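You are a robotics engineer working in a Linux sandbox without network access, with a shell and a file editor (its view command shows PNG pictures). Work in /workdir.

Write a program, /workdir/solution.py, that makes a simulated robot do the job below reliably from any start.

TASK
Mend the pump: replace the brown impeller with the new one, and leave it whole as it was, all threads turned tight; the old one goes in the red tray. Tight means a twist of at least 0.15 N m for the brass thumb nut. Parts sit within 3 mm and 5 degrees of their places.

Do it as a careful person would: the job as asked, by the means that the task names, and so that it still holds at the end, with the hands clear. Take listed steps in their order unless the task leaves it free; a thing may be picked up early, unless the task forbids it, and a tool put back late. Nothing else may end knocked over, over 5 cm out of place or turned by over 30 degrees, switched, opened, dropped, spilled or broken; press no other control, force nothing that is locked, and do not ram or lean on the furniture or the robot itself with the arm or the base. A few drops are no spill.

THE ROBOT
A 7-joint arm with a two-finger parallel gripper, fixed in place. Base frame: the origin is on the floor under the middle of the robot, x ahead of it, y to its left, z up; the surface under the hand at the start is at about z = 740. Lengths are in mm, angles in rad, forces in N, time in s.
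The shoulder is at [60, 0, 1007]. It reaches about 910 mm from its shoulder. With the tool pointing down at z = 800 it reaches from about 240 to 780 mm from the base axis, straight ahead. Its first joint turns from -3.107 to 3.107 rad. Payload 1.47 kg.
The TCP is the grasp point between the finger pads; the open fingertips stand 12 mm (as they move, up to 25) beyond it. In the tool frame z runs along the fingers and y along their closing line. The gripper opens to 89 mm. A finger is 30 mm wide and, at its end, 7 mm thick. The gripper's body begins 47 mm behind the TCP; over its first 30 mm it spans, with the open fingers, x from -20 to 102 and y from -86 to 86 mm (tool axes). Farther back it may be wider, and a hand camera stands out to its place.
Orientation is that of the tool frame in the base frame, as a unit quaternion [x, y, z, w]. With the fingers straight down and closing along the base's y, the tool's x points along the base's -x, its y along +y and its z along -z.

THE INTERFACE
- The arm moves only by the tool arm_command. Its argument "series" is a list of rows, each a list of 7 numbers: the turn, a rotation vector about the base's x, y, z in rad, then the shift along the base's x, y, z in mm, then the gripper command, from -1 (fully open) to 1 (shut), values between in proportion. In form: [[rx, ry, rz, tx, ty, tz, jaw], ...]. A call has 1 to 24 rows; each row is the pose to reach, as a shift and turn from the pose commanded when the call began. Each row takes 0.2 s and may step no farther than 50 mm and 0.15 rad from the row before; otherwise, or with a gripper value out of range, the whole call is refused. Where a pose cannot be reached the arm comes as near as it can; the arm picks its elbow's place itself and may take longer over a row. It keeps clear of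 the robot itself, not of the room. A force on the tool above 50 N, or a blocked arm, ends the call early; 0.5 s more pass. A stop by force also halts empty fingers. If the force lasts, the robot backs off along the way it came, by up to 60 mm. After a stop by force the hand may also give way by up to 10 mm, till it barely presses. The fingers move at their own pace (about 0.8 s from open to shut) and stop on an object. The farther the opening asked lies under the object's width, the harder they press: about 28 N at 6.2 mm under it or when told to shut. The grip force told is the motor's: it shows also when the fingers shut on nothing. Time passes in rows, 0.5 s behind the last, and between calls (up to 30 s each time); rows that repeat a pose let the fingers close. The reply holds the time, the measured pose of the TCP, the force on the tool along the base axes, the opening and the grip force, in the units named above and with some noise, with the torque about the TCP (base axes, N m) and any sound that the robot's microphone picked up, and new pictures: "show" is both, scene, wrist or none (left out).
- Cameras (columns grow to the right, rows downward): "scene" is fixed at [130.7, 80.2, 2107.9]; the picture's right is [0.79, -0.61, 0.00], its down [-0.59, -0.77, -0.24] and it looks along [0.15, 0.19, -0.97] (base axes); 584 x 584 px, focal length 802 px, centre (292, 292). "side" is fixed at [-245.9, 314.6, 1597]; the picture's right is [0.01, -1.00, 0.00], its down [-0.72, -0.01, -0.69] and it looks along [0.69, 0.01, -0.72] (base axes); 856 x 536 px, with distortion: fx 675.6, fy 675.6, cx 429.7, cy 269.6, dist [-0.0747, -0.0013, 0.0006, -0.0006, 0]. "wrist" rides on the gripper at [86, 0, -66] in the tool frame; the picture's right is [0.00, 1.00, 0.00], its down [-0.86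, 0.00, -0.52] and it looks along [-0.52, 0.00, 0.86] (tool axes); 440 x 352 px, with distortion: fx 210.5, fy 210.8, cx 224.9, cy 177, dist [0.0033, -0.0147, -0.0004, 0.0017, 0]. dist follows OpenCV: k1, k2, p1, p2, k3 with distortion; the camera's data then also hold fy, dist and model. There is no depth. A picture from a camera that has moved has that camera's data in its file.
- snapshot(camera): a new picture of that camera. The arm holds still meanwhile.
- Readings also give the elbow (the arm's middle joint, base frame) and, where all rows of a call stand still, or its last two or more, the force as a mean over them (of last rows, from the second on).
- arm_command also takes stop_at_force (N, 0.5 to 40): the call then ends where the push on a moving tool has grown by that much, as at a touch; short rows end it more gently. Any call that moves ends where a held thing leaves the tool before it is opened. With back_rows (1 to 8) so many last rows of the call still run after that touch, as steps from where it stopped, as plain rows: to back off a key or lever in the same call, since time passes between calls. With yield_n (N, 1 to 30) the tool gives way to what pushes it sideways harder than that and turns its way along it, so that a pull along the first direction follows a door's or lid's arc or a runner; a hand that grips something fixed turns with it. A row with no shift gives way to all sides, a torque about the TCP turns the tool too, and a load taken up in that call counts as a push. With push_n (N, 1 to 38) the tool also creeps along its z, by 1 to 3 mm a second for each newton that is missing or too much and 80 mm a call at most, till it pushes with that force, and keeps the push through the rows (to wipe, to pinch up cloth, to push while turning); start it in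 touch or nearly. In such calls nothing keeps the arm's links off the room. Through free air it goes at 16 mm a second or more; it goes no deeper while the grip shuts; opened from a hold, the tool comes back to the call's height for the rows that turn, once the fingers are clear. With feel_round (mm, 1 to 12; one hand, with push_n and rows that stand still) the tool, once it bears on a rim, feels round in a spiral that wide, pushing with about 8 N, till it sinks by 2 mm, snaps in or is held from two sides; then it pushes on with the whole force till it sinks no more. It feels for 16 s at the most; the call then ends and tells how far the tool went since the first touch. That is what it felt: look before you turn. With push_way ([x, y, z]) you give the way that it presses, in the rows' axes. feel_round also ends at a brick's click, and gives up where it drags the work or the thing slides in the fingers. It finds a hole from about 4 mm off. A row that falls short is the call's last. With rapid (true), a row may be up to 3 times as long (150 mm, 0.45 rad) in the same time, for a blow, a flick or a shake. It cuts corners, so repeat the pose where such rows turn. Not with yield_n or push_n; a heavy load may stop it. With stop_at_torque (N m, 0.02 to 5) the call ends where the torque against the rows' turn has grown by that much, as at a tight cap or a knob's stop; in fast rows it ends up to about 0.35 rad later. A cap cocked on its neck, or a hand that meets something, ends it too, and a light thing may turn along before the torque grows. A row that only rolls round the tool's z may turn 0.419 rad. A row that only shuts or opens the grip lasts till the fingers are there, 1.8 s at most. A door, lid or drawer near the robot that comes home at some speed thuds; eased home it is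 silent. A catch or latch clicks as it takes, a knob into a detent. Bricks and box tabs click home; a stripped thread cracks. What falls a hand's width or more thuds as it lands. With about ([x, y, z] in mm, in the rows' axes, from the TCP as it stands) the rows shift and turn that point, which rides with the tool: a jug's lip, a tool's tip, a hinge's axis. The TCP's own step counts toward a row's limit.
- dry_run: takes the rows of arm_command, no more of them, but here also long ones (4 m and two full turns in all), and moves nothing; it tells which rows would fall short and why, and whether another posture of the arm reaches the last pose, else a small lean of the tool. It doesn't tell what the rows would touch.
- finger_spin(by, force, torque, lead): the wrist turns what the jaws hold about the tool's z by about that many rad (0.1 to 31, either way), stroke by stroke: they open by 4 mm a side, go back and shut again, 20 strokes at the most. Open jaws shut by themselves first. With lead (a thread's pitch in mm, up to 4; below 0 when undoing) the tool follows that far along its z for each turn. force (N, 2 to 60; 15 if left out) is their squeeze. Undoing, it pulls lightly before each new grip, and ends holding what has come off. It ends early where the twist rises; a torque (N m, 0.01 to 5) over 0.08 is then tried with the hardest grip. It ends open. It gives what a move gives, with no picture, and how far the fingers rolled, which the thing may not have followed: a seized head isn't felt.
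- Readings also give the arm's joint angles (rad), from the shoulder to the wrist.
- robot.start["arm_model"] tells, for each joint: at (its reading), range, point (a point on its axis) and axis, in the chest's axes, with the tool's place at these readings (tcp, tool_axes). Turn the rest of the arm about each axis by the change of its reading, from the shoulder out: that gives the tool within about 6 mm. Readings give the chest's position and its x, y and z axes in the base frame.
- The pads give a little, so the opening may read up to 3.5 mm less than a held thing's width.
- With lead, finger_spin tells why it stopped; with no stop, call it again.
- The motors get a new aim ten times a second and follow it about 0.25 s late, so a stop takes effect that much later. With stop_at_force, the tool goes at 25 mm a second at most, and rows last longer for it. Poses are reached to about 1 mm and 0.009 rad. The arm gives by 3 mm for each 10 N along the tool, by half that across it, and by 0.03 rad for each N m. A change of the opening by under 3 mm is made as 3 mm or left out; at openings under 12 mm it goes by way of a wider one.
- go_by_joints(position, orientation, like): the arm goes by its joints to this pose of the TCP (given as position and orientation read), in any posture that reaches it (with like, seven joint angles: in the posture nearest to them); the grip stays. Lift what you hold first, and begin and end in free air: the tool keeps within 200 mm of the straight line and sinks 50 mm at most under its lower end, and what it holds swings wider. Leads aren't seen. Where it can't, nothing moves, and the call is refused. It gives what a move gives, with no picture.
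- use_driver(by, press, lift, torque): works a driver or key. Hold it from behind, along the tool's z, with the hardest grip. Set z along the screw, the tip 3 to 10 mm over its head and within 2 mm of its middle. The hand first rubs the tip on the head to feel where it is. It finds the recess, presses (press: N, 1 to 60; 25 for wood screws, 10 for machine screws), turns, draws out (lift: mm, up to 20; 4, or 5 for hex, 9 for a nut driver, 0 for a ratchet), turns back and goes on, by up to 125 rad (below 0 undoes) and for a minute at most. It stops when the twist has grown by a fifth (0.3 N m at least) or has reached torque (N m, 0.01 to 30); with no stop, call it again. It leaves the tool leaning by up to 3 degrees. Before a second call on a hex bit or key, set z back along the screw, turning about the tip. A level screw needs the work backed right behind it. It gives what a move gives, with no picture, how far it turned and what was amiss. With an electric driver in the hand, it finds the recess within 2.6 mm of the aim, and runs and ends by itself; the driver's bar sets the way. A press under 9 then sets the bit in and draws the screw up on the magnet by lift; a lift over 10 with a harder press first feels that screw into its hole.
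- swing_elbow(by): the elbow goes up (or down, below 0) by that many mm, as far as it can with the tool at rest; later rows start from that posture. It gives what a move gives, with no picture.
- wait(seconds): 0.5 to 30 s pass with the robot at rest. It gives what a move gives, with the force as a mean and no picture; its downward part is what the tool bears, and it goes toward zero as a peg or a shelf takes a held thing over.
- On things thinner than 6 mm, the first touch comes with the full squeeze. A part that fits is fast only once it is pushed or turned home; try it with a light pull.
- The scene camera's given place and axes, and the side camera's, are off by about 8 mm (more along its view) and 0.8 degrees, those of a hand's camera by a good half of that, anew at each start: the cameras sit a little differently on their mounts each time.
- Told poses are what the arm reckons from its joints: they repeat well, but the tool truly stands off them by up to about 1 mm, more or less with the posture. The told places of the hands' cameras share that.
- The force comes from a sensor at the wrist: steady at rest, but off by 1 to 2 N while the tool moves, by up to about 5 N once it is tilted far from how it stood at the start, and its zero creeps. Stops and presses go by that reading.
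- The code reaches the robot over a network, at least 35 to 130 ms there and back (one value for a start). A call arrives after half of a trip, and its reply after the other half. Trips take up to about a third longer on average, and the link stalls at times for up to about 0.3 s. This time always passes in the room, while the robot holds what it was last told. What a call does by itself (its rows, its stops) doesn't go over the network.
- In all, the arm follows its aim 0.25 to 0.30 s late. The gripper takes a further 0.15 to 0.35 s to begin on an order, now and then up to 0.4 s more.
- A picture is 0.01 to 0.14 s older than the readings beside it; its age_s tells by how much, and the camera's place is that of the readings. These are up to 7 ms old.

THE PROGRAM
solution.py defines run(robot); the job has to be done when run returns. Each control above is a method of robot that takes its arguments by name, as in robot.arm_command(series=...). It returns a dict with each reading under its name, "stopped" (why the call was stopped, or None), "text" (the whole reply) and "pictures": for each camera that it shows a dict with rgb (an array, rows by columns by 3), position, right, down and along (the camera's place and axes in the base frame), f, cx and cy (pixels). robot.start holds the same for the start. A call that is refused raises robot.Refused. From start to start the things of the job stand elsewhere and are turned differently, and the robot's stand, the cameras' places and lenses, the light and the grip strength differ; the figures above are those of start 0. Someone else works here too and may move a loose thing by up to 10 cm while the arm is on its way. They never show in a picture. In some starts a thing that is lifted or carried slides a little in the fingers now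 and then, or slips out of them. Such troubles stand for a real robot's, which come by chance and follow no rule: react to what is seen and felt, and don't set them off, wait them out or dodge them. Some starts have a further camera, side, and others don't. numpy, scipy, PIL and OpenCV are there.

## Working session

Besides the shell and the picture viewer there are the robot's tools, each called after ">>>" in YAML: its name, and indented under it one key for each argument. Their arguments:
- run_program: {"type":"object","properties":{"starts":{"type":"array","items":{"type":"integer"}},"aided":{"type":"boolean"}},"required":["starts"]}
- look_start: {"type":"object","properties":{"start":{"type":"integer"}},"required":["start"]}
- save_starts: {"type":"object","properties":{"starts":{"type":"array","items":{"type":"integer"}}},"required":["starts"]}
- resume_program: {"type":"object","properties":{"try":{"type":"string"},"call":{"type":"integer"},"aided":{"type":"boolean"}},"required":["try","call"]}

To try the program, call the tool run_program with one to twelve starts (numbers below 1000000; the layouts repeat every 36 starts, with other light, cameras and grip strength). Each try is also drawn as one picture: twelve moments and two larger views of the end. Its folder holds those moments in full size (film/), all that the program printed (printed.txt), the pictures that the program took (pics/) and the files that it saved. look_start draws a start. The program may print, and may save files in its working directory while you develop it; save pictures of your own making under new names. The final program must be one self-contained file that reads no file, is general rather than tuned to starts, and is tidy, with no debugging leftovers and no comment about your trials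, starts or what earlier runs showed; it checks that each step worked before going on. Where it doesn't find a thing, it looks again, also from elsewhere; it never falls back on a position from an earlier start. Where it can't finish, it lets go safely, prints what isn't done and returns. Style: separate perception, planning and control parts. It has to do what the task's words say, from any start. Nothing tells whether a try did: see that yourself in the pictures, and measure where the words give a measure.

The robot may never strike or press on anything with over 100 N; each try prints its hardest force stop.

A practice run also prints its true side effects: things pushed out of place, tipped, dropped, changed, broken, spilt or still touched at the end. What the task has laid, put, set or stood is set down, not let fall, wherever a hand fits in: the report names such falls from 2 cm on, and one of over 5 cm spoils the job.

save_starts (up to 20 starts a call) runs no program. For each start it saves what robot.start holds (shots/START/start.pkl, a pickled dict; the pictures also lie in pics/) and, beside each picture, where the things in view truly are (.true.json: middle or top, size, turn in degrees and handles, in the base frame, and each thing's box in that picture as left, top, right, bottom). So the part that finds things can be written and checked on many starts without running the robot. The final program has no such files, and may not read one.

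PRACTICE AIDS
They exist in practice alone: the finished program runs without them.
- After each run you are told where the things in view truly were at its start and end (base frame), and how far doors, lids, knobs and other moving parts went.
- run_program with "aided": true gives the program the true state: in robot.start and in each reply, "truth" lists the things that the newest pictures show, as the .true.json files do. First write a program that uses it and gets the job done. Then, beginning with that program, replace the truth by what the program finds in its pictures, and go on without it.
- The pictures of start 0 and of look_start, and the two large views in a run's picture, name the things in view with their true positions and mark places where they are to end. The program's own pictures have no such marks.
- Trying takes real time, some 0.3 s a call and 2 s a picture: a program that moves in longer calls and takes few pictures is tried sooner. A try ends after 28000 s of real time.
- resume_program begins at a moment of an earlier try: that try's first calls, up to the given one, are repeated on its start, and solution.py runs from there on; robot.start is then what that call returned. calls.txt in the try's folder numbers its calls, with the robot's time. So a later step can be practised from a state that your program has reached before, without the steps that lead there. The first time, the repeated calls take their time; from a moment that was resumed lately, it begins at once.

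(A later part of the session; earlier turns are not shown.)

```bash
cd /workdir && sed -n 1,400p src/c_control.py
```

```text
# ======================================================================================
# Control: the arm
# ======================================================================================

class Mishap(Exception):
    """A step did not go as planned; it may be tried again."""


class Arm:
    """Moves the tool. `aim` is the commanded pose and `tool` the measured one.

    `load` is the width of what the fingers hold, and `sounds` collects what was heard.
    """

    def __init__(self, robot):
        self.robot, self.load, self.sounds = robot, None, ""
        self._read(robot.start)
        self.aim, self.opening = self.tool, self.gap

    def _read(self, reply):
        self.tool = pose(*reply["position"])
        self.tool[:3, :3] = Rotation.from_quat(reply["orientation"]).as_matrix()
        self.gap, self.stopped, self.text = reply["finger_gap"], reply["stopped"], reply["text"]
        self.sounds += " ".join(re.findall(r"heard: (.*)", self.text))

    def _call(self, control, **arguments):
        try:
            self._read(control(**arguments))
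        except self.robot.Refused as refusal:
            raise Mishap(f"the robot refused a move ({refusal})") from None

    def _check_load(self):
        if self.load is not None and self.gap < self.load - 4:
            self.load = None
            raise Mishap("the part slipped out of the fingers")

    def _send(self, path, **options):
        jaw = float(np.clip(1 - self.opening / 44.5, -1, 1))
        series = [[*Rotation.from_matrix(frame[:3, :3] @ self.aim[:3, :3].T).as_rotvec().tolist(),
                   *(frame[:3, 3] - self.aim[:3, 3]).tolist(), jaw] for frame in path]
        self._call(self.robot.arm_command, series=series, **options)
        if self.stopped and "row's line" in self.stopped:
            way = path[-1][:3, 3] - self.aim[:3, 3]
            share = (self.tool[:3, 3] - self.aim[:3, 3]) @ way / max(way @ way, 1e-9)
            self.aim = pose(*(share * way)) @ self.aim
        else:
            self.aim = self.tool if self.stopped or "push_n" in options else path[-1]
        self._check_load()

    def follow(self, path, **options):
        """Goes through the poses, one a row. Tells whether it got to the end."""
        for k in range(0, len(path), 24):
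            self._send(path[k:k + 24], **options)
            if self.stopped:
                return False
        return True

    def move(self, target, step=30.0, by_way_of=None, **options):
        """Goes to a pose through free air."""
        corner = self.aim if by_way_of is None else by_way_of
        for slack in (3, 3, 4, 8):
            if not self.follow(route(self.aim, corner, target, step), **options):
                raise Mishap("the hand met something on its way")
            turn = Rotation.from_matrix(target[:3, :3] @ self.tool[:3, :3].T).magnitude()
            if np.linalg.norm(target[:3, 3] - self.tool[:3, 3]) < slack and turn < 0.012 * slack:
                return
            corner = self.aim = self.tool
        raise Mishap("the arm fell short of a pose")

    def rise(self, height, step=10.0, **options):
        """Goes straight up, or down if negative. Tells whether it went all the way."""
        return self.follow(glide(self.aim, raised(self.aim, height), step), **options)

    def touch(self, depth, force=3.0, step=1.0):
        """Creeps down by at most `depth`. Tells whether it met something."""
        return not self.rise(-depth, step, stop_at_force=force)

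    def push(self, force, rows=12, **options):
        self._send([self.aim] * rows, push_n=force, **options)

    def open(self, gap):
        self.load = None
        if abs(gap - self.opening) > 1:
            self.opening = gap
            self._send([self.aim])

    def grip(self, width):
        self.open(width - 12)
        if not -3.5 < self.gap - width < 1.5:
            raise Mishap(f"the fingers closed to {self.gap:.1f} mm, not on the part")
        self.load = width

    def screw(self, turns, pitch, **options):
        """Turns the gripped nut, clockwise if positive. Returns the turns made.

        The fingers end open, unless the nut has come off its thread.
        """
        self._call(self.robot.finger_spin, by=float(np.clip(2 * np.pi * turns, -31, 31)),
                   lead=float(np.sign(turns) * pitch), force=30, **options)
        self.aim = self.tool
        if "come off" not in self.text:
            self.load, self.opening = None, self.gap
        return float(re.search(r"fingers rolled: (\S+)", self.text).group(1)) / (2 * np.pi)

    def straighten(self, target):
        """Goes to a pose by the joints, with the elbow upright; failing that, in a line."""
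        try:
            self._call(self.robot.go_by_joints, position=target[:3, 3].tolist(),
                       orientation=Rotation.from_matrix(target[:3, :3]).as_quat().tolist(),
                       like=[float(bearing(target)), 0.2, 0, 1.7, 0, 1.2, float(-twist(target))])
        except Mishap:
            self.move(target)
        self.aim = self.tool if self.stopped else target
        self._check_load()

    def picture(self, camera):
        return self.robot.snapshot(camera=camera)["pictures"][camera]


# ======================================================================================
# Control: what is where
# ======================================================================================

class Thing:
    """Something on the worktop. `frame` is its pose, None until it is found.

    `rests` are its shapes in all the ways that it can lie, and `shape` is the present one.
    It is `astray` while it may lie in any of them.
    """

    def __init__(self, name, rests):
        self.name, self.rests, self.shape = name, rests, rests[0]
        self.frame, self.state, self.astray = None, "loose", False

    @property
    def tipped(self):
        return self.shape is not self.rests[0]

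    def place(self, seen):
        self.frame, self.shape = seen.frame, seen.shape if self.astray else self.shape


class Part(Thing):
    """A part of the pump: "fitted" at its `seat`, "held" in the hand or "loose".

    Upright, it is gripped across its `neck`, with the TCP `grip_height` above its foot;
    tipped, across its widest part. On its way onto the pump it can first touch `entry`
    above its seat. A fitted part that is not yet home stands `proud` above its seat.
    """

    def __init__(self, name, rests, seat, neck, grip_height, entry, state="fitted"):
        super().__init__(name, rests)
        self.seat, self.neck, self.grip_height = np.array(seat, float), neck, grip_height
        self.entry, self.state, self.in_hand, self.proud = entry, state, None, 0.0

    @property
    def width(self):
        return 2 * self.shape.solids[0, 3] if self.tipped else self.neck

    @property
    def open_gap(self):
        return self.width + 13

    @property
    def waist(self):
        """Where along its axis the pads bear."""
        upright = self.grip_height - fingertip(self.neck) + 8
        return self.shape.solids[0, 5:].mean() if self.tipped else upright

    def holds(self):
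        """Heights of the TCP and openings for picking the part up, the best first."""
        highest = self.shape.height + fingertip(self.width) - 9
        return [(self.grip_height, self.open_gap), (self.grip_height, self.width + 8),
                (max(self.grip_height, highest), self.width + 8)]


class Bench:
    """Keeps track of the things with the hand camera."""

    def __init__(self, arm):
        self.arm, self.mount, self.ground, self.views = arm, pose(), None, []
        self.bumps = np.zeros((0, 3))
        top = RIM_Z + COVER_THICK
        self.pump, self.tray = Thing("pump", [PUMP]), Thing("red tray", [RED_TRAY])
        self.strainer = Part("strainer", STRAINER_RESTS, (0, 0, top), 52, 32, 19)
        self.nuts = [Part("thumb nut", NUT_RESTS, (x, 0, top), 23, 29, STUD_TOP - top)
                     for x in (STUD_X, -STUD_X)]
        self.cover = Part("cover", [COVER], (0, 0, RIM_Z), 34, 33, STUD_TOP - RIM_Z)
        self.old = Part("brown impeller", OLD_RESTS, (0, 0, 104.5), 16, 39.5, 19)
        self.new = Part("new impeller", NEW_RESTS, (0, 0, 104.5), 16, 39.5, 19, "loose")
        self.parts = [self.strainer, *self.nuts, self.cover, self.old, self.new]

    # ---- What is known

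    def shape_of(self, thing):
        shape = thing.shape
        for part in self.parts if thing is self.pump else ():
            if part.state == "fitted":
                shape = shape.carrying(part.shape, part.seat + (0, 0, part.proud))
        return shape

    def seat_of(self, part):
        return self.pump.frame @ pose(*part.seat)

    def standing(self, but=None):
        return [thing for thing in (self.pump, self.tray, *self.parts)
                if thing.state == "loose" and thing.frame is not None and thing is not but]

    def held(self):
        return next((part for part in self.parts if part.state == "held"), None)

    def others(self, but=None):
        return [self.shape_of(thing).body(thing.frame) for thing in self.standing(but)]

    def obstacles(self, but=None):
        return np.vstack([self.bumps] + [outline(*other) for other in self.others(but)])

    def on_worktop(self, frame):
        return pose(*frame[:2, 3], self.pump.frame[2, 3] - 3, yaw_of(frame))

    def haunts(self, thing, around, radius):
        """In which shapes and where to search for a thing."""
        def on_base(points):
            return (np.abs(apply(np.linalg.inv(self.pump.frame), points)[:, :2]) < BASE).all(1)

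        def beside_base(points):
            return ~on_base(points) & (self.ground.inland[self.ground.cells(points)] > -40)

        if not thing.astray:
            return [(self.shape_of(thing), around, radius, None)]
        return [(shape, *zone) for shape in thing.rests for zone in (
            (self.on_worktop(around), radius + 70, beside_base),
            (raised(self.pump.frame, BASE_TOP), 110, on_base))]

    def lose(self, part):
        """Notes that a part has come to rest somehow, somewhere under the hand."""
        part.state, part.astray, part.shape = "loose", True, part.rests[0]
        part.frame = self.on_worktop(self.arm.tool @ part.in_hand)

    def unclaimed(self, thing, sightings):
        """The best of the sightings that is not where another part stands."""
        places = [other.frame for other in self.standing(thing)
                  if other in self.parts and thing in self.parts]
        return next((seen for seen in best_first(sightings) if seen.score > SEEN
                     and all(apart(seen.frame, place) > 15 for place in places)), None)

    # ---- Getting about

    def square_roll(self):
        """The roll at which the fingers close along the pump's ears."""
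        pump = self.pump.frame
        return bearing(pump) + wrap(yaw_of(pump) + np.pi / 2 - bearing(pump), np.pi)

    def travel_height(self):
        part = self.held()
        hang = 25 if part is None else outline(part.in_hand, part.shape.solids)[:, 2].max()
        return self.pump.frame[2, 3] + self.shape_of(self.pump).height + hang + 22

    def travel(self, target):
        """Goes over everything to a pose, and feels its way on the last leg down."""
        arm, height = self.arm, self.travel_height()
        arm.move(lifted(target, height), 30 if self.held() else 45, lifted(arm.aim, height))
        if target[2, 3] < height - 1:
            arm.move(target, 6, stop_at_force=12)

    def settle(self):
        """Rises clear of everything and brings the elbow upright."""
        arm = self.arm
        top = lifted(arm.aim, self.travel_height() + 40)
        arm.move(top, 20, raised(arm.aim, min(20, top[2, 3] - arm.aim[2, 3])))
        arm.straighten(drawn_in(tool_pose(top[:3, 3], self.square_roll()), 20))

    # ---- Looking

    def look(self):
        arm, part = self.arm, self.held()
        hand = [(arm.tool, finger_solids(arm.gap))]
        hand += [] if part is None else [(arm.tool @ part.in_hand, part.shape.solids)]
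        return View(arm.picture("wrist"), self.mount, hand)

    def overhead(self, frame, roll, back=60.0):
        """Looks at a pose from the travel height, with the camera nearly straight above it."""
        tool = tool_pose((*frame[:2, 3], self.travel_height()), roll) @ pose(x=-back)
        self.travel(drawn_in(tool, 12))
        return self.look()

    def spot(self, thing, view):
        """The best sighting of a thing in one view, at or near its last place."""
        shape, others = self.shape_of(thing), self.others(thing)
        found = [fit([view], shape, thing.frame, sliding(shape), others)]
        if found[0].score < SURE or thing.astray:
            for haunt in self.haunts(thing, thing.frame, 140):
                found += search(view, *haunt, others, rise=0 if thing is self.pump else 4)
        return self.unclaimed(thing, found)

    def refresh(self, view, but=None):
        """Follows the things that ought to show in this view and have been moved."""
        for thing in self.standing(but):
            if judge([view], self.shape_of(thing), thing.frame, self.others(thing)).shown > 0.35:
                seen = self.spot(thing, view)
                if seen and seen.score > SURE and apart(seen.frame, thing.frame) > 3:
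                    thing.place(seen)

    def survey(self, wanted):
        """Looks over the whole worktop for these things and for bare ground."""
        level, views = self.on_worktop(self.pump.frame), []
        for tool in survey_poses(level, self.travel_height() + 60):
            self.travel(tool)
            views.append(self.look())
        self.ground = self.ground or Ground(level)
        self.ground.add(views, self.others())
        views, self.views = self.views + views, []
        for thing in wanted:
            seen = self.unclaimed(thing, [seen for haunt in self.haunts(thing, level, 520)
                                          for seen in locate(views, *haunt, self.others(thing))])
            if seen is None:
                raise Mishap(f"the {thing.name} is not to be seen")
            thing.place(seen)

    def sight(self, thing):
        """Finds a thing anew from above. Returns the view that shows it."""
        misses = 0
        for _ in range(7):
            view = self.overhead(thing.frame, self.square_roll() + (0, 0.7, -0.7)[misses % 3])
            self.refresh(view, thing)
            seen = self.spot(thing, view)
            if seen and (seen.score > SURE or misses > 2 or not thing.astray):
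                moved = apart(seen.frame, thing.frame)
                thing.place(seen)
                if moved < 8:
                    return view
            else:
                misses += 1
                if misses == 3:
                    thing.astray = thing in self.parts
                    self.survey([thing])
        raise Mishap(f"the {thing.name} is not to be seen")

    def examine(self, part):
        """Finds a part that is astray, and tells from close up how it lies."""
        views, others = [self.sight(part)], self.others(part)
        self.arm.open(70)
        for tool in close_poses(part.frame, part.shape.height, others):
            self.travel(tool)
            views.append(self.look())
        seen = tell_rest(views, part.rests, part.frame, others) if views[1:] else None
        if seen is None or seen.score < SEEN:
            self.survey([part])
            raise Mishap(f"the {part.name} is not where it was")
        part.place(seen)

    def measure_pump(self):
        """Fits the pump closely from where the hand is, above all its rim. Returns the view."""
        view, pump = self.look(), self.pump
        seen = fit([view], self.shape_of(pump), pump.frame, (20, 20, 0.3, 0.003, 0.003, 0.2),
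                   self.others(pump), pivot=raised(pump.frame, RIM_Z))
        if seen.score < SEEN or apart(seen.frame, pump.frame) > 8:
            raise Mishap("the pump is not where it was")
        middle = apply(seen.frame, (0, 0, RIM_Z))
        pump.frame = pose(*middle[:2], pump.frame[2, 3], yaw_of(seen.frame))
        return view

    def measure_held(self, part, view):
        """Fits how the part sits in the fingers, where it may have slid."""
        tool, view.hand = self.arm.tool, view.hand[:1]
        frame, pads = tool @ part.in_hand, tool @ pose(z=15)
        turn = 1.0 if part.shape.period else 0.0
        seen = fit([view], part.shape, frame, (0.5, 0.3, 0.2, 0, 0, turn / 50), (), (2, 1.5), pads)
        slid = fit([view], part.shape, frame, (2, 0.3, 2, 0, 0, 0.08 * turn), (),
                   (8, 6, 4, 3, 2, 1.5), pads)
        seen = slid if slid.edges > seen.edges + 0.1 else seen
        if tilt_of(frame) > 0.05 or seen.edges < SEEN:
            raise Mishap(f"the {part.name} sits askew in the fingers")
        part.in_hand = np.linalg.inv(tool) @ seen.frame

    def find_pump(self):
        """Finds the pump roughly: in the fixed cameras, else by sweeping the hand camera."""
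        arm, shape = self.arm, self.shape_of(self.pump)
        scene = View(arm.picture("scene"))
        eye, along = scene.camera[:3, 3], scene.camera[:3, 2]
        middle = pose(*(eye + along * (WORKTOP - eye[2]) / along[2]))
        views = [scene] + [View(arm.picture(name)) for name in arm.robot.start["pictures"]
                           if name == "side"]
        for tool in [None] + survey_poses(middle, WORKTOP + 330):
            if tool is not None:
                arm.straighten(tool)
                views = [self.look(), View(arm.picture("scene"))]
            for view in views:
                found = search(view, shape, middle, 700, rise=15)
                if found and found[0].score > SEEN:
                    frame = found[0].frame
                    self.pump.frame = pose(*frame[:2, 3], WORKTOP, yaw_of(frame))
                    return
        raise Mishap("the pump is not to be seen")

    def calibrate(self):
        """Measures the pump and the hand camera's mount from several sides and by a touch."""
        arm, pump, shape = self.arm, self.pump, self.shape_of(self.pump)
```

```bash
cd /workdir && sed -n 401,810p src/c_control.py
```

```text
        ahead, self.mount, views, frames = bearing(pump.frame), pose(), [], []
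        arm.open(89)
        arm.straighten(drawn_in(tool_over(pump.frame, 290, ahead + 1.2) @ pose(x=-40), 20))
        for turn, back, height in ((1.2, 40, 270), (1.9, 0, 215), (0.7, 55, 210), (-0.6, 0, 230),
                                   (-1.9, 45, 215), (-1.0, 10, 205), (0, 20, 210)):
            self.travel(drawn_in(tool_over(pump.frame, height, ahead + turn) @ pose(x=-back), 12))
            view = self.look()
            found = search(view, shape, pump.frame, 30 if views else 160, rise=10, keep=3)
            if found and found[0].score > SURE:
                views.append(view)
                frames.append(found[0].frame)
                pump.frame = found[0].frame
        if len(views) < 4:
            raise Mishap("the pump is not where it was")
        height = np.median([frame[2, 3] for frame in frames])
        pump.frame = calibrate(views, shape, frames, height)[1].frame
        arm.open(0)
        top = drawn_in(tool_over(pump.frame, shape.height + fingertip(0) + 16, ahead), 6)
        self.travel(top)
        if not arm.touch(32, 2.5, 1.5):
            raise Mishap("the top of the pump was not felt")
        height = arm.tool[2, 3] - fingertip(0) - shape.height
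        arm.move(top)
        mount, seen = calibrate(views, shape, frames, height)
        if seen.edges < SURE:
            raise Mishap("the views of the pump disagree")
        self.mount, pump.frame, self.views = mount, seen.frame, views


# ======================================================================================
# Control: the job
# ======================================================================================

PITCH = 1.0
THREAD = 6.0
TIGHT = 0.25


class Repair:
    """The steps of the job. Each one can be called again after a mishap."""

    def __init__(self, robot):
        self.arm = Arm(robot)
        self.bench = Bench(self.arm)
        self.dragged = np.zeros(3)

    def steps(self):
        bench = self.bench
        return [("find the pump", self.find_pump),
                ("find the new impeller and the red tray", bench.survey, [bench.new, bench.tray]),
                ("take off the strainer", self.take_off, bench.strainer),
                ("take off the first nut", self.take_off, bench.nuts[0]),
                ("take off the second nut", self.take_off, bench.nuts[1]),
                ("take off the cover", self.take_off, bench.cover),
                ("put the brown impeller in the red tray", self.scrap, bench.old),
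                ("press on the new impeller", self.press_on, bench.new),
                ("put on the cover", self.put_on, bench.cover),
                ("screw on the second nut", self.screw_on, bench.nuts[1]),
                ("screw on the first nut", self.screw_on, bench.nuts[0]),
                ("put the pump back in its place", self.push_back),
                ("press on the strainer", self.press_on, bench.strainer),
                ("see that the brown impeller is in the red tray", self.scrap, bench.old)]

    def find_pump(self):
        self.bench.find_pump()
        self.bench.calibrate()

    # ---- Taking hold

    def grasp(self, part, frame, tool):
        """Comes down from just above a part whose pose is known and closes on it."""
        arm = self.arm
        arm.move(raised(tool, part.shape.height + fingertip(arm.gap) + 4
                        - (tool[2, 3] - frame[2, 3])), 6, stop_at_force=8)
        if arm.touch(arm.aim[2, 3] - tool[2, 3], 5, 3):
            if arm.tool[2, 3] - fingertip(arm.gap) > frame[2, 3] + part.shape.height - 7:
                tips = [(0, side * (arm.gap / 2 + 4), fingertip(arm.gap)) for side in (-1, 1)]
                self.bench.bumps = np.vstack([self.bench.bumps, apply(arm.tool, tips)])
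                raise Mishap(f"the fingers met something on their way to the {part.name}")
            arm.rise(1)
        arm.grip(part.width)
        part.in_hand = np.linalg.inv(arm.tool) @ frame @ part.shape.rest
        part.in_hand[1, 3] = 0

    def grasp_fitted(self, part):
        arm, bench = self.arm, self.bench
        arm.open(part.open_gap)
        bench.sight(bench.pump)
        hover = part.proud + part.shape.height + fingertip(part.open_gap) + 18
        bench.travel(drawn_in(tool_over(bench.seat_of(part), hover, bench.square_roll())))
        bench.measure_pump()
        frame = raised(bench.seat_of(part), part.proud)
        self.grasp(part, frame, tool_over(frame, part.grip_height, bench.square_roll()))

    def stand_up(self, part):
        """Turns a part that is astray, a swing at a time, until it stands upright and free."""
        arm, bench = self.arm, self.bench
        for _ in range(6):
            bench.examine(part)
            obstacles = bench.obstacles(part)
            hold = choose_hold(part.frame, part.holds(), bench.square_roll(), obstacles)
            if not part.tipped and tilt_of(part.frame) < 0.07 and clearance(*hold, obstacles) > 2:
                part.frame, part.astray = pose(*part.frame[:3, 3], yaw_of(part.frame)), False
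                return
            tool = choose_righting_hold(part, obstacles)
            arm.open(part.open_gap)
            bench.travel(raised(tool, part.shape.height + 15))
            self.grasp(part, part.frame, tool)
            part.state = "held"
            arm.rise(15, 5)
            self.park(part)
        raise Mishap(f"the {part.name} does not stand up")

    def pick_up(self, part):
        """Finds a loose part, measures it from two places and lifts it."""
        arm, bench = self.arm, self.bench
        views = [] if part.astray else [bench.sight(part)]
        if part.astray:
            self.stand_up(part)
            views = [bench.sight(part)]
        roll = bench.square_roll()
        if part.shape.period:
            roll += wrap(yaw_of(part.frame) - yaw_of(bench.pump.frame), part.shape.period)
        tool, gap = choose_hold(part.frame, part.holds(), roll, bench.obstacles(part))
        hold = np.linalg.inv(pose(*part.frame[:3, 3])) @ tool
        arm.open(gap)
        bench.travel(raised(tool, part.shape.height + fingertip(gap) + 20 - hold[2, 3]))
        views.append(bench.look())
        others = bench.others(part)
        seen = fit(views, part.shape, part.frame, sliding(part.shape, rise=8), others,
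                   (8, 5, 3, 2, 1.5))
        if judge(views[1:], part.shape, seen.frame, others).score < SEEN:
            raise Mishap(f"the {part.name} is not where it was")
        part.frame = seen.frame
        self.grasp(part, part.frame, pose(*part.frame[:3, 3]) @ hold)
        part.state = "held"
        arm.rise(15, 5)

    # ---- Letting go

    def set_down(self, part, tool):
        """Lowers the held part until it stands, near this pose of the tool, and lets go."""
        arm = self.arm
        self.bench.travel(raised(tool, 20))
        if not arm.touch(32, 2.5, 1.5):
            raise Mishap(f"nothing bears the {part.name} there")
        frame = arm.tool @ part.in_hand
        if part.astray:
            arm.rise(1)
        arm.open(part.open_gap)
        part.state, part.frame = "loose", pose(*frame[:3, 3], yaw_of(frame))
        if part.astray:
            self.bench.lose(part)
        arm.rise(part.shape.height + 12)
        if part.astray:
            self.bench.settle()

    def parking(self, part):
        """The tool's pose for putting a part down, or None. The cover's place is kept free."""
        bench = self.bench
        pump, roll, obstacles = bench.pump.frame, bench.square_roll(), bench.obstacles()
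        if part.astray:
            return choose_righting_place(bench.ground, part, self.arm.aim, obstacles)
        spot = None
        if bench.cover.state == "fitted":
            kept = choose_parking(bench.ground, bench.cover, pump, roll, obstacles)
            if kept is not None:
                spot = choose_parking(bench.ground, part, pump, roll,
                                      np.vstack([obstacles, outline(kept, COVER.solids)]))
        if spot is None:
            spot = choose_parking(bench.ground, part, pump, roll, obstacles)
        if spot is None:
            return None
        return holding(part.in_hand, spot, roll + yaw_of(spot) - yaw_of(pump))

    def park(self, part):
        bench, tool = self.bench, None
        for _ in range(4):
            last, tool = tool, self.parking(part)
            if tool is None:
                bench.survey([])
                raise Mishap(f"there is no room to put the {part.name} down")
            if last is not None and apart(tool, last) < 25:
                break
            bench.refresh(bench.overhead(tool, yaw_of(tool), 0))
        try:
            self.set_down(part, tool)
        except Mishap:
            if self.arm.load is not None:
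                bench.ground.forbid(tool, 25)
            raise

    def in_tray(self, part):
        bench = self.bench
        bench.sight(bench.tray)
        bench.sight(part)
        offset = apply(np.linalg.inv(bench.tray.frame), part.frame[:3, 3])
        return (np.abs(offset[:2]) < (42, 27)).all()

    def scrap(self, part):
        bench = self.bench
        if part.state == "loose" and self.in_tray(part) and not part.astray:
            return
        self.free(part)
        bench.sight(bench.tray)
        tray = bench.tray.frame
        shortfall = max(0.0, 25 - spare_reach(tool_over(tray, 60, 0)))
        toward = apply(np.linalg.inv(tray), SHOULDER)[:2]
        offset = np.clip(toward / np.linalg.norm(toward) * shortfall, (-22, -9), (22, 9))
        tool, _ = choose_hold(tray @ pose(*offset, 4), [(part.in_hand[2, 3], part.open_gap)],
                              bench.square_roll(), bench.obstacles(bench.tray))
        self.set_down(part, tool)
        if not self.in_tray(part):
            raise Mishap(f"the {part.name} is not in the red tray")

    # ---- Taking apart

    def take_off(self, part):
        self.free(part)
        self.park(part)

    def free(self, part):
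        """Gets a part into the hand, off the pump or from where it lies."""
        arm, bench = self.arm, self.bench
        if part.state == "held" and part.astray:
            self.park(part)
        if part.state == "loose":
            self.pick_up(part)
        if part.state == "fitted":
            if part in bench.nuts:
                self.unscrew(part)
            else:
                self.grasp_fitted(part)
            if not arm.rise(part.entry - part.proud + 5, 1.5, stop_at_force=40):
                raise Mishap(f"the {part.name} does not come off")
            part.state = "held"
            if part in bench.nuts:
                bench.settle()

    def unscrew(self, nut):
        self.draw_near()
        self.grasp_fitted(nut)
        for _ in range(5):
            nut.proud -= PITCH * self.arm.screw(-5, PITCH)
            nut.proud = min(nut.proud, THREAD)
            if self.arm.load is not None:
                return
            self.arm.grip(nut.width)
        raise Mishap("a thumb nut does not come off")

    def drag(self, shift):
        """Slides the pump over the worktop by the spigot of its cover."""
        arm, bench = self.arm, self.bench
        self.grasp_fitted(bench.cover)
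        start = arm.tool[:3, 3]
        arm.follow(glide(arm.aim, pose(*shift) @ arm.aim, 1.5), stop_at_force=20)
        went = (arm.tool[:3, 3] - start) * (1, 1, 0)
        self.dragged, bench.pump.frame = self.dragged + went, pose(*went) @ bench.pump.frame
        arm.open(bench.cover.open_gap)
        arm.rise(25)

    def draw_near(self):
        """Brings the pump nearer if one of its nuts is out of reach."""
        bench = self.bench
        tools = [tool_over(bench.seat_of(nut), nut.grip_height + 20, 0) for nut in bench.nuts]
        shift = max((drawn_in(tool, 18)[:3, 3] - tool[:3, 3] for tool in tools), key=np.linalg.norm)
        if np.linalg.norm(shift) > 8:
            self.drag(shift)

    def push_back(self):
        if np.linalg.norm(self.dragged) > 3:
            self.drag(-self.dragged)

    # ---- Putting together

    def seating_pose(self, part, height):
        """The tool's pose that holds the part this high over its seat."""
        return holding(part.in_hand, raised(self.bench.seat_of(part), height),
                       self.bench.square_roll(), part.shape.period)

    def above_seat(self, part):
        return (self.arm.tool @ part.in_hand)[2, 3] - self.bench.seat_of(part)[2, 3]

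    def insert(self, part):
        """Picks a part up afresh, finds its way onto the pump and lowers it till it bears."""
        arm, bench = self.arm, self.bench
        if part.state == "held":
            self.park(part)
            part.astray = True
        if part in bench.nuts:
            self.draw_near()
        self.pick_up(part)
        bench.sight(bench.pump)
        bench.travel(self.seating_pose(part, part.entry + 10))
        bench.measure_held(part, bench.measure_pump())
        for offset in [(0, 0), *arc(0, 0, 0, 0.9, 5)[::-1, :2]]:
            arm.move(pose(*offset) @ self.seating_pose(part, part.entry + 2.5))
            arm.touch(part.entry + 5)
            if self.above_seat(part) < part.entry - 2.5:
                return
        arm.push(8, 5, feel_round=4)
        if self.above_seat(part) > part.entry - 2.5:
            raise Mishap(f"the {part.name} did not find its way")

    def leave(self, part, proud):
        self.arm.open(part.open_gap)
        part.state, part.proud = "fitted", proud
        self.arm.rise(part.shape.height + 8, 5)

    def put_on(self, part):
        self.insert(part)
        if self.above_seat(part) > 1:
            self.arm.push(6, yield_n=2)
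        if self.above_seat(part) > 2.5:
            raise Mishap(f"the {part.name} does not go down")
        self.leave(part, 0.0)

    def press_on(self, part):
        """Sets a push fit on its place, then presses it home with the shut fingers."""
        arm, bench = self.arm, self.bench
        if part.state != "fitted":
            arm.sounds = ""
            self.insert(part)
            arm.push(8, yield_n=2)
            if self.above_seat(part) > part.entry - 5:
                raise Mishap(f"the {part.name} does not go down")
            self.leave(part, max(0.0, self.above_seat(part)))
        else:
            bench.sight(bench.pump)
        top = tool_over(bench.seat_of(part), part.shape.height + fingertip(0), bench.square_roll())
        arm.open(0)
        arm.move(raised(top, part.proud + 6), 6, stop_at_force=8)
        if not arm.touch(part.proud + 10):
            raise Mishap(f"the {part.name} was not felt")
        for force in (12, 25, 38):
            if "snap" not in arm.sounds:
                arm.push(force)
        if "snap" not in arm.sounds:
            arm.rise(-22, 1)
        part.proud = arm.tool[2, 3] - top[2, 3]
        bench.settle()
        if part.proud > 2.5:
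            self.free(part)
            raise Mishap(f"the {part.name} does not go home")
        part.proud = 0.0

    def screw_on(self, nut):
        """Sets a nut on its stud and turns it down until it is tight."""
        arm, bench = self.arm, self.bench
        if nut.state != "fitted":
            self.insert(nut)
            if self.above_seat(nut) < THREAD / 2:
                raise Mishap("a thumb nut slides down its stud")
            self.leave(nut, THREAD)
        self.grasp_fitted(nut)
        left, tight = nut.proud, False
        for _ in range(6):
            if not tight and left > -2.5:
                left -= PITCH * arm.screw((left + 3) / PITCH, PITCH, torque=TIGHT)
                nut.proud, tight = max(left, 0.0), "torque asked" in arm.text
        arm.open(nut.open_gap)
        bench.settle()
        if not tight or left > 2:
            nut.proud = nut.proud if tight else THREAD / 2
            self.free(nut)
            raise Mishap("a thumb nut does not run down its thread")
        nut.proud = 0.0

    # ---- Mishaps

    def recover(self):
        """Makes the hand safe after a mishap, so that the step can begin anew."""
        arm, bench = self.arm, self.bench
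        part = bench.held()
        if part is not None and arm.load is None:
            bench.lose(part)
        if bench.held() is None and arm.gap > 5:
            arm.open(min(89, max(arm.opening, arm.gap + 8)))
        if bench.pump.frame is not None:
            bench.settle()

    def attempt(self, name, step, *arguments):
        for tries in range(10):
            try:
                if tries:
                    self.recover()
                step(*arguments)
                return True
            except Mishap as mishap:
                print(f"While trying to {name}: {mishap}.")
        return False

    def finish(self):
        """Puts down what is still in the hand and draws the hand clear."""
        self.recover()
        if self.bench.held() is not None:
            self.park(self.bench.held())
            self.bench.settle()


def run(robot):
    repair = Repair(robot)
    steps = repair.steps()
    for k, step in enumerate(steps):
        if not repair.attempt(*step):
            print("Not done:", "; ".join(name for name, *_ in steps[k:]))
            break
    repair.attempt("draw the hand clear", repair.finish)
```

```bash
cd /workdir && cat dev/harness.py dev/x_drop.py dev/ev.sh dev/tr.sh dev/r1.py; ls dev runs; df -h . | tail -1
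```

```text
# ================= DEV HARNESS (not part of the final program) =================
import pickle as _pk, time as _time, sys as _sys, traceback as _tb, os as _os
np.set_printoptions(precision=2, suppress=True, linewidth=250)
_T=open('trace.txt','w'); _LOG=[]; _N=[0]; _TRUTH={}; _t0=_time.time()
def _tr(*a): print(*a,file=_T); _T.flush()
def _stack():
    f=_sys._getframe(2); out=[]
    while f:
        n=f.f_code.co_name
        if not n.startswith(('_','<')) and n not in('run','attempt','follow','call','wrapped','main') and f.f_code.co_filename==_stack.__code__.co_filename: out.append(n)
        f=f.f_back
    return '.'.join(out[::-1][-3:])
_LAST={}
def _moves(o):
    by={}
    for x in o.get('truth') or []:
        if 'centre' in x: by.setdefault(x['name'],[]).append(x)
    for n,xs in by.items():
        for x in xs:
            c=np.array(x['centre']); old=_LAST.setdefault(n,[])
            if not any(np.linalg.norm(c-p)<6 and abs(x.get('tilt',0)-t)<5 for p,t in old[-3:]):
                _tr('     TRUE',n,c,x['yaw'],x.get('tilt')); old.append((c,x.get('tilt',0)))
class _Robot:
    def __init__(s,r): s._r=r; s.start=r.start; s.Refused=r.Refused; s.last=r.start
    def __getattr__(s,name):
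        fn=getattr(s._r,name)
        def call(**kw):
            where=_stack()
            try: o=fn(**kw)
            except s.Refused as e: _tr('REFUSED',name,where,e,kw); raise
            _N[0]+=1
            for x in (o.get('truth') or []): _TRUTH.setdefault(x['name'],[]); _TRUTH[x['name']]=[y for y in o['truth'] if y['name']==x['name']]
            if name=='snapshot':
                _LOG.append((_N[0],where,{**s.last,**o})); _tr(_N[0],where,'PIC',len(_LOG)-1); _moves(o); return o
            s.last=o
            R=Rotation.from_quat(o['orientation']).as_matrix(); q=o['joint angles']
            ex=[l for l in o['text'].split('\n') if l and not l.startswith(('clock','position','orientation','ft_force','wrist_torque','finger_','joint','elbow','chest','stopped'))]
            op={k:v for k,v in kw.items() if k not in('series','position','orientation','like')}
            _tr(_N[0],where,f"t={o['clock']:.1f} n={len(kw.get('series',[]))} p={o['position']} r={np.degrees(np.arctan2(R[1,0],R[0,0])):.1f} tl={np.degrees(np.arccos(min(1,-R[2,2]))):.1f} F={o['ft_force']} Tz={o['wrist_torque'][2]} g={o['finger_gap']}/{o['finger_force']} q={q[0]:.2f},{q[2]:.2f},{q[6]:.2f}".replace(', ',','),op or '',('STOP '+o['stopped'][:110]) if o['stopped'] else '',' | '.join(ex).replace('mean force: ','m')[:200])
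            return o
        return call
def _S(s): return 'None' if s is None else f't{np.degrees(tilt_of(s.shape.rest)):.0f} {s.frame[:3,3]} yaw={np.degrees(yaw_of(s.frame)):.1f} tilt={np.degrees(tilt_of(s.frame)):.1f} e={s.edges:.2f} c={s.colour:.2f} sh={s.shown:.2f} S={s.score:.2f}'
_fit=fit
def fit(views,shape,frame,play,*a,**k):
    r=_fit(views,shape,frame,play,*a,**k); n=_sys._getframe(1).f_code.co_name
    if n not in('<listcomp>','<genexpr>','search','spot','locate','tell_rest'): _tr('     fit',n,_S(r),'d',r.frame[:3,3]-frame[:3,3]); _FITS.append((len(_LOG)-1,n,shape,r.frame,views[-1].mount))
    return r
_FITS=[]
def _wrap(cls,name,show):
    f=getattr(cls,name,None)
    if f is None: return
    def wrapped(self,*a,**k):
        r=f(self,*a,**k); show(self,r,*a); return r
    setattr(cls,name,wrapped)
_locate=locate
def locate(views,shape,*a):
    r=_locate(views,shape,*a)
    for x in r[:3]: _tr('     locate',_S(x))
    return r
_tell=tell_rest
def tell_rest(views,shapes,*a):
    rs=[_tell(views,[sh],*a) for sh in shapes]; rs=[r for r in rs if r]
    for r in sorted(rs,key=lambda r:-r.evidence)[:2]: _tr('     rest',_S(r),f'E={r.evidence:.0f}')
    return max(rs,key=lambda r:r.evidence,default=None)
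def _spot(b,r,thing,view,*a):
    _tr('     spot',thing.name,_S(r),'' if r is None or thing.frame is None else f'd={apart(r.frame,thing.frame):.1f}')
    if r is not None: _FITS.append((len(_LOG)-1,'spot',b.shape_of(thing),r.frame,view.mount))
_wrap(Bench,'spot',_spot)
_wrap(Bench,'calibrate',lambda b,r:_tr('     mount',b.mount[:3,3],np.degrees(Rotation.from_matrix(b.mount[:3,:3]).as_rotvec()),'pump',b.pump.frame[:3,3],np.degrees(yaw_of(b.pump.frame))))
_wrap(Bench,'measure_held',lambda b,r,p,*a:_tr('     in_hand',p.name,p.in_hand[:3,3],round(np.degrees(yaw_of(p.in_hand)),2),round(np.degrees(tilt_of(p.in_hand)),2)))
_wrap(Repair,'grasp',lambda b,r,p,*a:_tr('     grasped',p.name,p.in_hand[:3,3],round(np.degrees(yaw_of(p.in_hand)),2)))
_wrap(Repair,'above_seat',lambda b,r,p:_tr('     above_seat',p.name,round(r,2),(b.arm.tool@p.in_hand)[:2,3]-b.bench.seat_of(p)[:2,3]))
_print=print
def print(*a,**k):
    _print(*a,**k)
    if 'file' not in k: _tr('PRINT',*a)
_attempt=Repair.attempt
def _att(self,name,*a):
    names=[s[0] for s in self.steps()]; k=names.index(name) if name in names else 99
    if _RESUME and k<_RESUME[1]: return True
    if k>=_STOP and k!=99: raise SystemExit
    r=self.arm.robot; self.arm.robot=None
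    import copy
    def dump(o):
        return {k:([x.__dict__ for x in v] if k=='views' else v.__dict__ if k=='ground' and v else v) for k,v in o.__dict__.items() if k not in('arm','bench','robot','shape','rests','parts','nuts','pump','tray','strainer','cover','old','new')}
    b=self.bench
    _pk.dump((_N[0],dump(self),dump(self.arm),dump(b),[dump(t) for t in (b.pump,b.tray,*b.parts)]),open(f'ck{k}.pkl','wb')); self.arm.robot=r
    _tr(f'===== STEP {k} {name} after call {_N[0]} real {_time.time()-_t0:.0f}s')
    return _attempt(self,name,*a)
Repair.attempt=_att
_init=Repair.__init__
def _ini(self,robot):
    _init(self,robot)
    if _RESUME:
        n,a,b,c,ts=_pk.load(open(f'/workdir/runs/{_RESUME[0]}/ck{_RESUME[1]}.pkl','rb')); _N[0]=n
        self.__dict__.update(a); self.arm.__dict__.update(b); self.bench.__dict__.update(c)
        vs=[View.__new__(View) for _ in c['views']]
        for v,d in zip(vs,c['views']): v.__dict__.update(d)
        self.bench.views=vs
        if c['ground']: self.bench.ground=Ground.__new__(Ground); self.bench.ground.__dict__.update(c['ground'])
        for t,d in zip((self.bench.pump,self.bench.tray,*self.bench.parts),ts): t.__dict__.update(d)
Repair.__init__=_ini
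_run=run
def run(robot):
    r=_Robot(robot)
    try: _run(r)
    except SystemExit: pass
    except Exception: _tr(_tb.format_exc()); _print(_tb.format_exc()[-900:])
    _tr('END',_N[0],f'real {_time.time()-_t0:.0f}s',__import__('resource').getrusage(0).ru_maxrss//1024,'MB')
    _pk.dump((_LOG,[(i,n,s.__dict__,f,m) for i,n,s,f,m in _FITS]),open('log.pkl','wb'))
_wrap(Repair,'parking',lambda b,r,p:_tr('     parking',p.name,None if r is None else (r[:3,3],round(np.degrees(yaw_of(r))))))
_rng=np.random.default_rng(int(__import__('time').time()*1000)%100000)
def _tip(self, part):
    arm,b=self.arm,self.bench
    self.free(part); part.astray=True; self.park(part); b.examine(part)
    roll=yaw_of(choose_righting_place(b.ground,part,part.frame,b.obstacles(part)))
    w=apply(part.frame,(0,0,part.waist)); tool=tool_pose(w,roll,-0.45)@pose(z=(1 if part in b.nuts else 6)-fingertip(part.width))
    arm.open(part.open_gap); b.travel(raised(tool,40)); self.grasp(part,part.frame,tool); part.state='held'
    b.travel(tool_pose((*tool[:2,3],b.travel_height()),roll))
    b.travel(tool_pose((*tool[:2,3],743+_rng.uniform(45,80)),roll,1.08))
    arm.open(part.open_gap); b.lose(part); b.settle()
def _near(self, part):
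    arm,b=self.arm,self.bench
    self.free(part)
    k=_rng.integers(5); r=part.shape.solids[0,3]
    p=[b.pump.frame@pose(72+r,-40),b.pump.frame@pose(0,-62-r-3),b.pump.frame@pose(_rng.uniform(-20,20),-45-r*.7),b.tray.frame@pose(20,10),b.pump.frame@pose(-88-r,20)][k]
    _tr('PRINT drop',k)
    t=tool_pose((*p[:2,3],b.travel_height()-(10 if k!=3 else 60)),b.square_roll()); b.travel(t)
    arm.open(part.open_gap); b.lose(part); b.settle()
def _steps(self):
    b=self.bench
    out=[("find the pump", self.find_pump),("find the new impeller and the red tray", b.survey, [b.new, b.tray])]
    for k,f in enumerate((self.tip,self.near,self.near)):
        out+=[(f"i{k}", f, b.new),(f"I{k}", self.stand_up, b.new),(f"s{k}", f, b.strainer),(f"S{k}", self.stand_up, b.strainer),(f"n{k}", f, b.nuts[0]),(f"N{k}", self.stand_up, b.nuts[0])]
    return out
Repair.tip=_tip; Repair.near=_near; Repair.steps=_steps
#!/bin/bash
# ev.sh run [from_step] : events of a run
grep "STEP\|PRINT\|  rest\|TRUE\|Error\|END\|REFUSED" runs/$1/trace.txt | awk -v s="STEP ${2:-2} " 'index($0,s){f=1} f' | grep -v "TRUE.* \(9[0-9][0-9]\|8[6-9][0-9]\)\.\]" | awk '/  rest/{if(p)next;p=1;print;next}{p=0;print}' | sed 's/  */ /g; s/===== //; s/after call//; s/real.*s$//; s/\(\.[0-9]\)[0-9]\([] ]\)/\1\2/g; s/While trying to //' | cut -c1-120 | awk '/STEP/{printf "\n%s",$0;next}{printf " |%s",$0}END{print ""}'
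#!/bin/bash
# tr.sh run from_step to_step : compact trace
awk -v a="$2" -v b="${3:-$2}" '/^===== STEP/{s=$3} s>=a && s<=b' runs/$1/trace.txt | sed 's/STOP stopped in row \([0-9]*\): the force on the tool changed.*asked; th/STOP\1 /; s/ q=[^ ]*//; s/stop_at_force/saf/; s/stop_at_torque/sat/; s/ tl=0\.[0-5]//; s/  */ /g; s/^\([0-9]*\) [a-z_]*\.\([a-z_]*\.[a-z_]*\)/\1 \2/; s/, /,/g; s/'"'"'//g' | cut -c1-${W:-200}
# r1.py : all rests tried on logged pictures
import sys,pickle,time,numpy as np,cv2
sys.path.insert(0,'dev'); import sol as S
np.set_printoptions(precision=1,suppress=True,linewidth=200)
R={'nut':S.NUT_RESTS,'strainer':S.STRAINER_RESTS,'new':S.NEW_RESTS,'brown':S.OLD_RESTS,'cover':[S.COVER]}
_c={}
def load(run):
    if run not in _c: _c.clear(); _c[run]=pickle.load(open(f'runs/{run}/log.pkl','rb'))
    return _c[run]
def view(run,call):
    L,F=load(run); n,w,o=min((l for l in L if 'wrist' in l[2]['pictures']),key=lambda l:abs(l[0]-call))
    T=S.pose(*o['position']); T[:3,:3]=S.Rotation.from_quat(o['orientation']).as_matrix()
    v=S.View(o['pictures']['wrist'],F[-1][4],[(T,S.finger_solids(o['finger_gap']))]); v.o=o; v.n=n; return v
def truth(v,name):
    xs=[x for x in v.o['truth'] if name in x['name'] and 'centre' in x]
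    return min(xs,key=lambda x:np.linalg.norm(np.array(x['centre'])-v.o['position']))
def crop(v,seen,half=35):
    p=S.apply(seen.frame,(0,0,seen.shape.height/2)); px=v.project(p); r=half*v.focal[0]/((p-v.camera[:3,3])@v.camera[:3,2]); k=110/r
    M=np.array([[k,0,110-px[0]*k],[0,k,110-px[1]*k]]); im=cv2.warpAffine(np.asarray(v.o['pictures']['wrist']['rgb'])[...,::-1],M,(220,220),flags=cv2.INTER_CUBIC)
    _,pix,nor=S.visible_edges(v,seen.shape,seen.frame,()); off,st=v.find_edges(pix,nor,2); hit=S.ramp(np.abs(off),1.5,.8)*S.ramp(st,1,4)
    for q,h in zip(pix,hit): cv2.circle(im,tuple(np.rint((q-px)*k+110).astype(int).tolist()),1,(0,255,0) if h>.5 else (0,0,255),-1)
    return im
def D(s): return f"t{np.degrees(S.tilt_of(s.shape.rest)):3.0f} {s.frame[:3,3]} y{np.degrees(S.yaw_of(s.frame)):4.0f} e{s.edges:.2f} c{s.colour:.2f} sh{s.shown:.2f} S{s.score:.2f} E{s.evidence:.0f}"
if __name__=='__main__':
    run,name=sys.argv[1:3]; V=[view(run,int(c)) for c in sys.argv[3].split(',')]; x=truth(V[0],name); print(x['centre'],x['yaw'],x.get('tilt'))
    g=S.pose(x['centre'][0]+10,x['centre'][1]-20,743); rows=[]
    for sh in R[name]:
        t=time.time(); f=S.search(V[0],sh,g,140,rise=4); 
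        if not f: print('none'); continue
        ff=S.best_first(S.fit(V,sh,a.frame,S.sliding(sh,rise=4),(),(8,5,3,2,1.5)) for a in f)
        print(D(f[0]),'|',D(ff[0]),f'{time.time()-t:.1f}s'); rows.append(np.vstack([crop(v,ff[0],20 if name=='nut' else 38) for v in V]))
    cv2.imwrite('dev/v/a.png',np.hstack(rows))
dev:
build.sh
cols.pkl
crop.py
e1.py
e10.py
e11.py
e12.py
e2.py
e3.py
e4.py
e5.py
e6.py
e7.py
e8.py
e9.py
ev.sh
g1.py
g2.py
gm.py
gv.py
h1.py
harness.py
lib0.py
mont.py
pr.sh
pv.py
r1.py
r2.py
r3.py
show.py
slides.py
sol.py
t1.py
t2.py
t3.py
t4.py
t5.py
t6.py
t7.py
t8.py
t9.py
tr.sh
uv.py
v
vis0.py
x1.py
x5.npy
x_drop.py
x_slip.py

runs:
004_start5
005_start5
006_start5
007_start5
008_start5
009_start5
010_start5
011_start5
012_start5
013_start5
014_start5
015_start5
016_start14
016_start30
017_start0
017_start14
018_start0
018_start11
018_start14
018_start2
019_start11
020_start0
020_start11
020_start14
020_start2
021_start0
021_start11
021_start14
021_start2
022_start1
022_start10
022_start11
022_start12
022_start2
022_start3
022_start4
022_start5
022_start6
022_start7
022_start8
022_start9
023_start13
023_start14
023_start15
023_start16
023_start17
023_start18
023_start19
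023_start20
023_start21
023_start22
024_start3
024_start8
025_start1
025_start12
025_start15
025_start19
025_start5
025_start9
026_start1
026_start12
026_start15
026_start19
026_start5
026_start9
/dev/vda        252G  3.8G   78G   5% /
```

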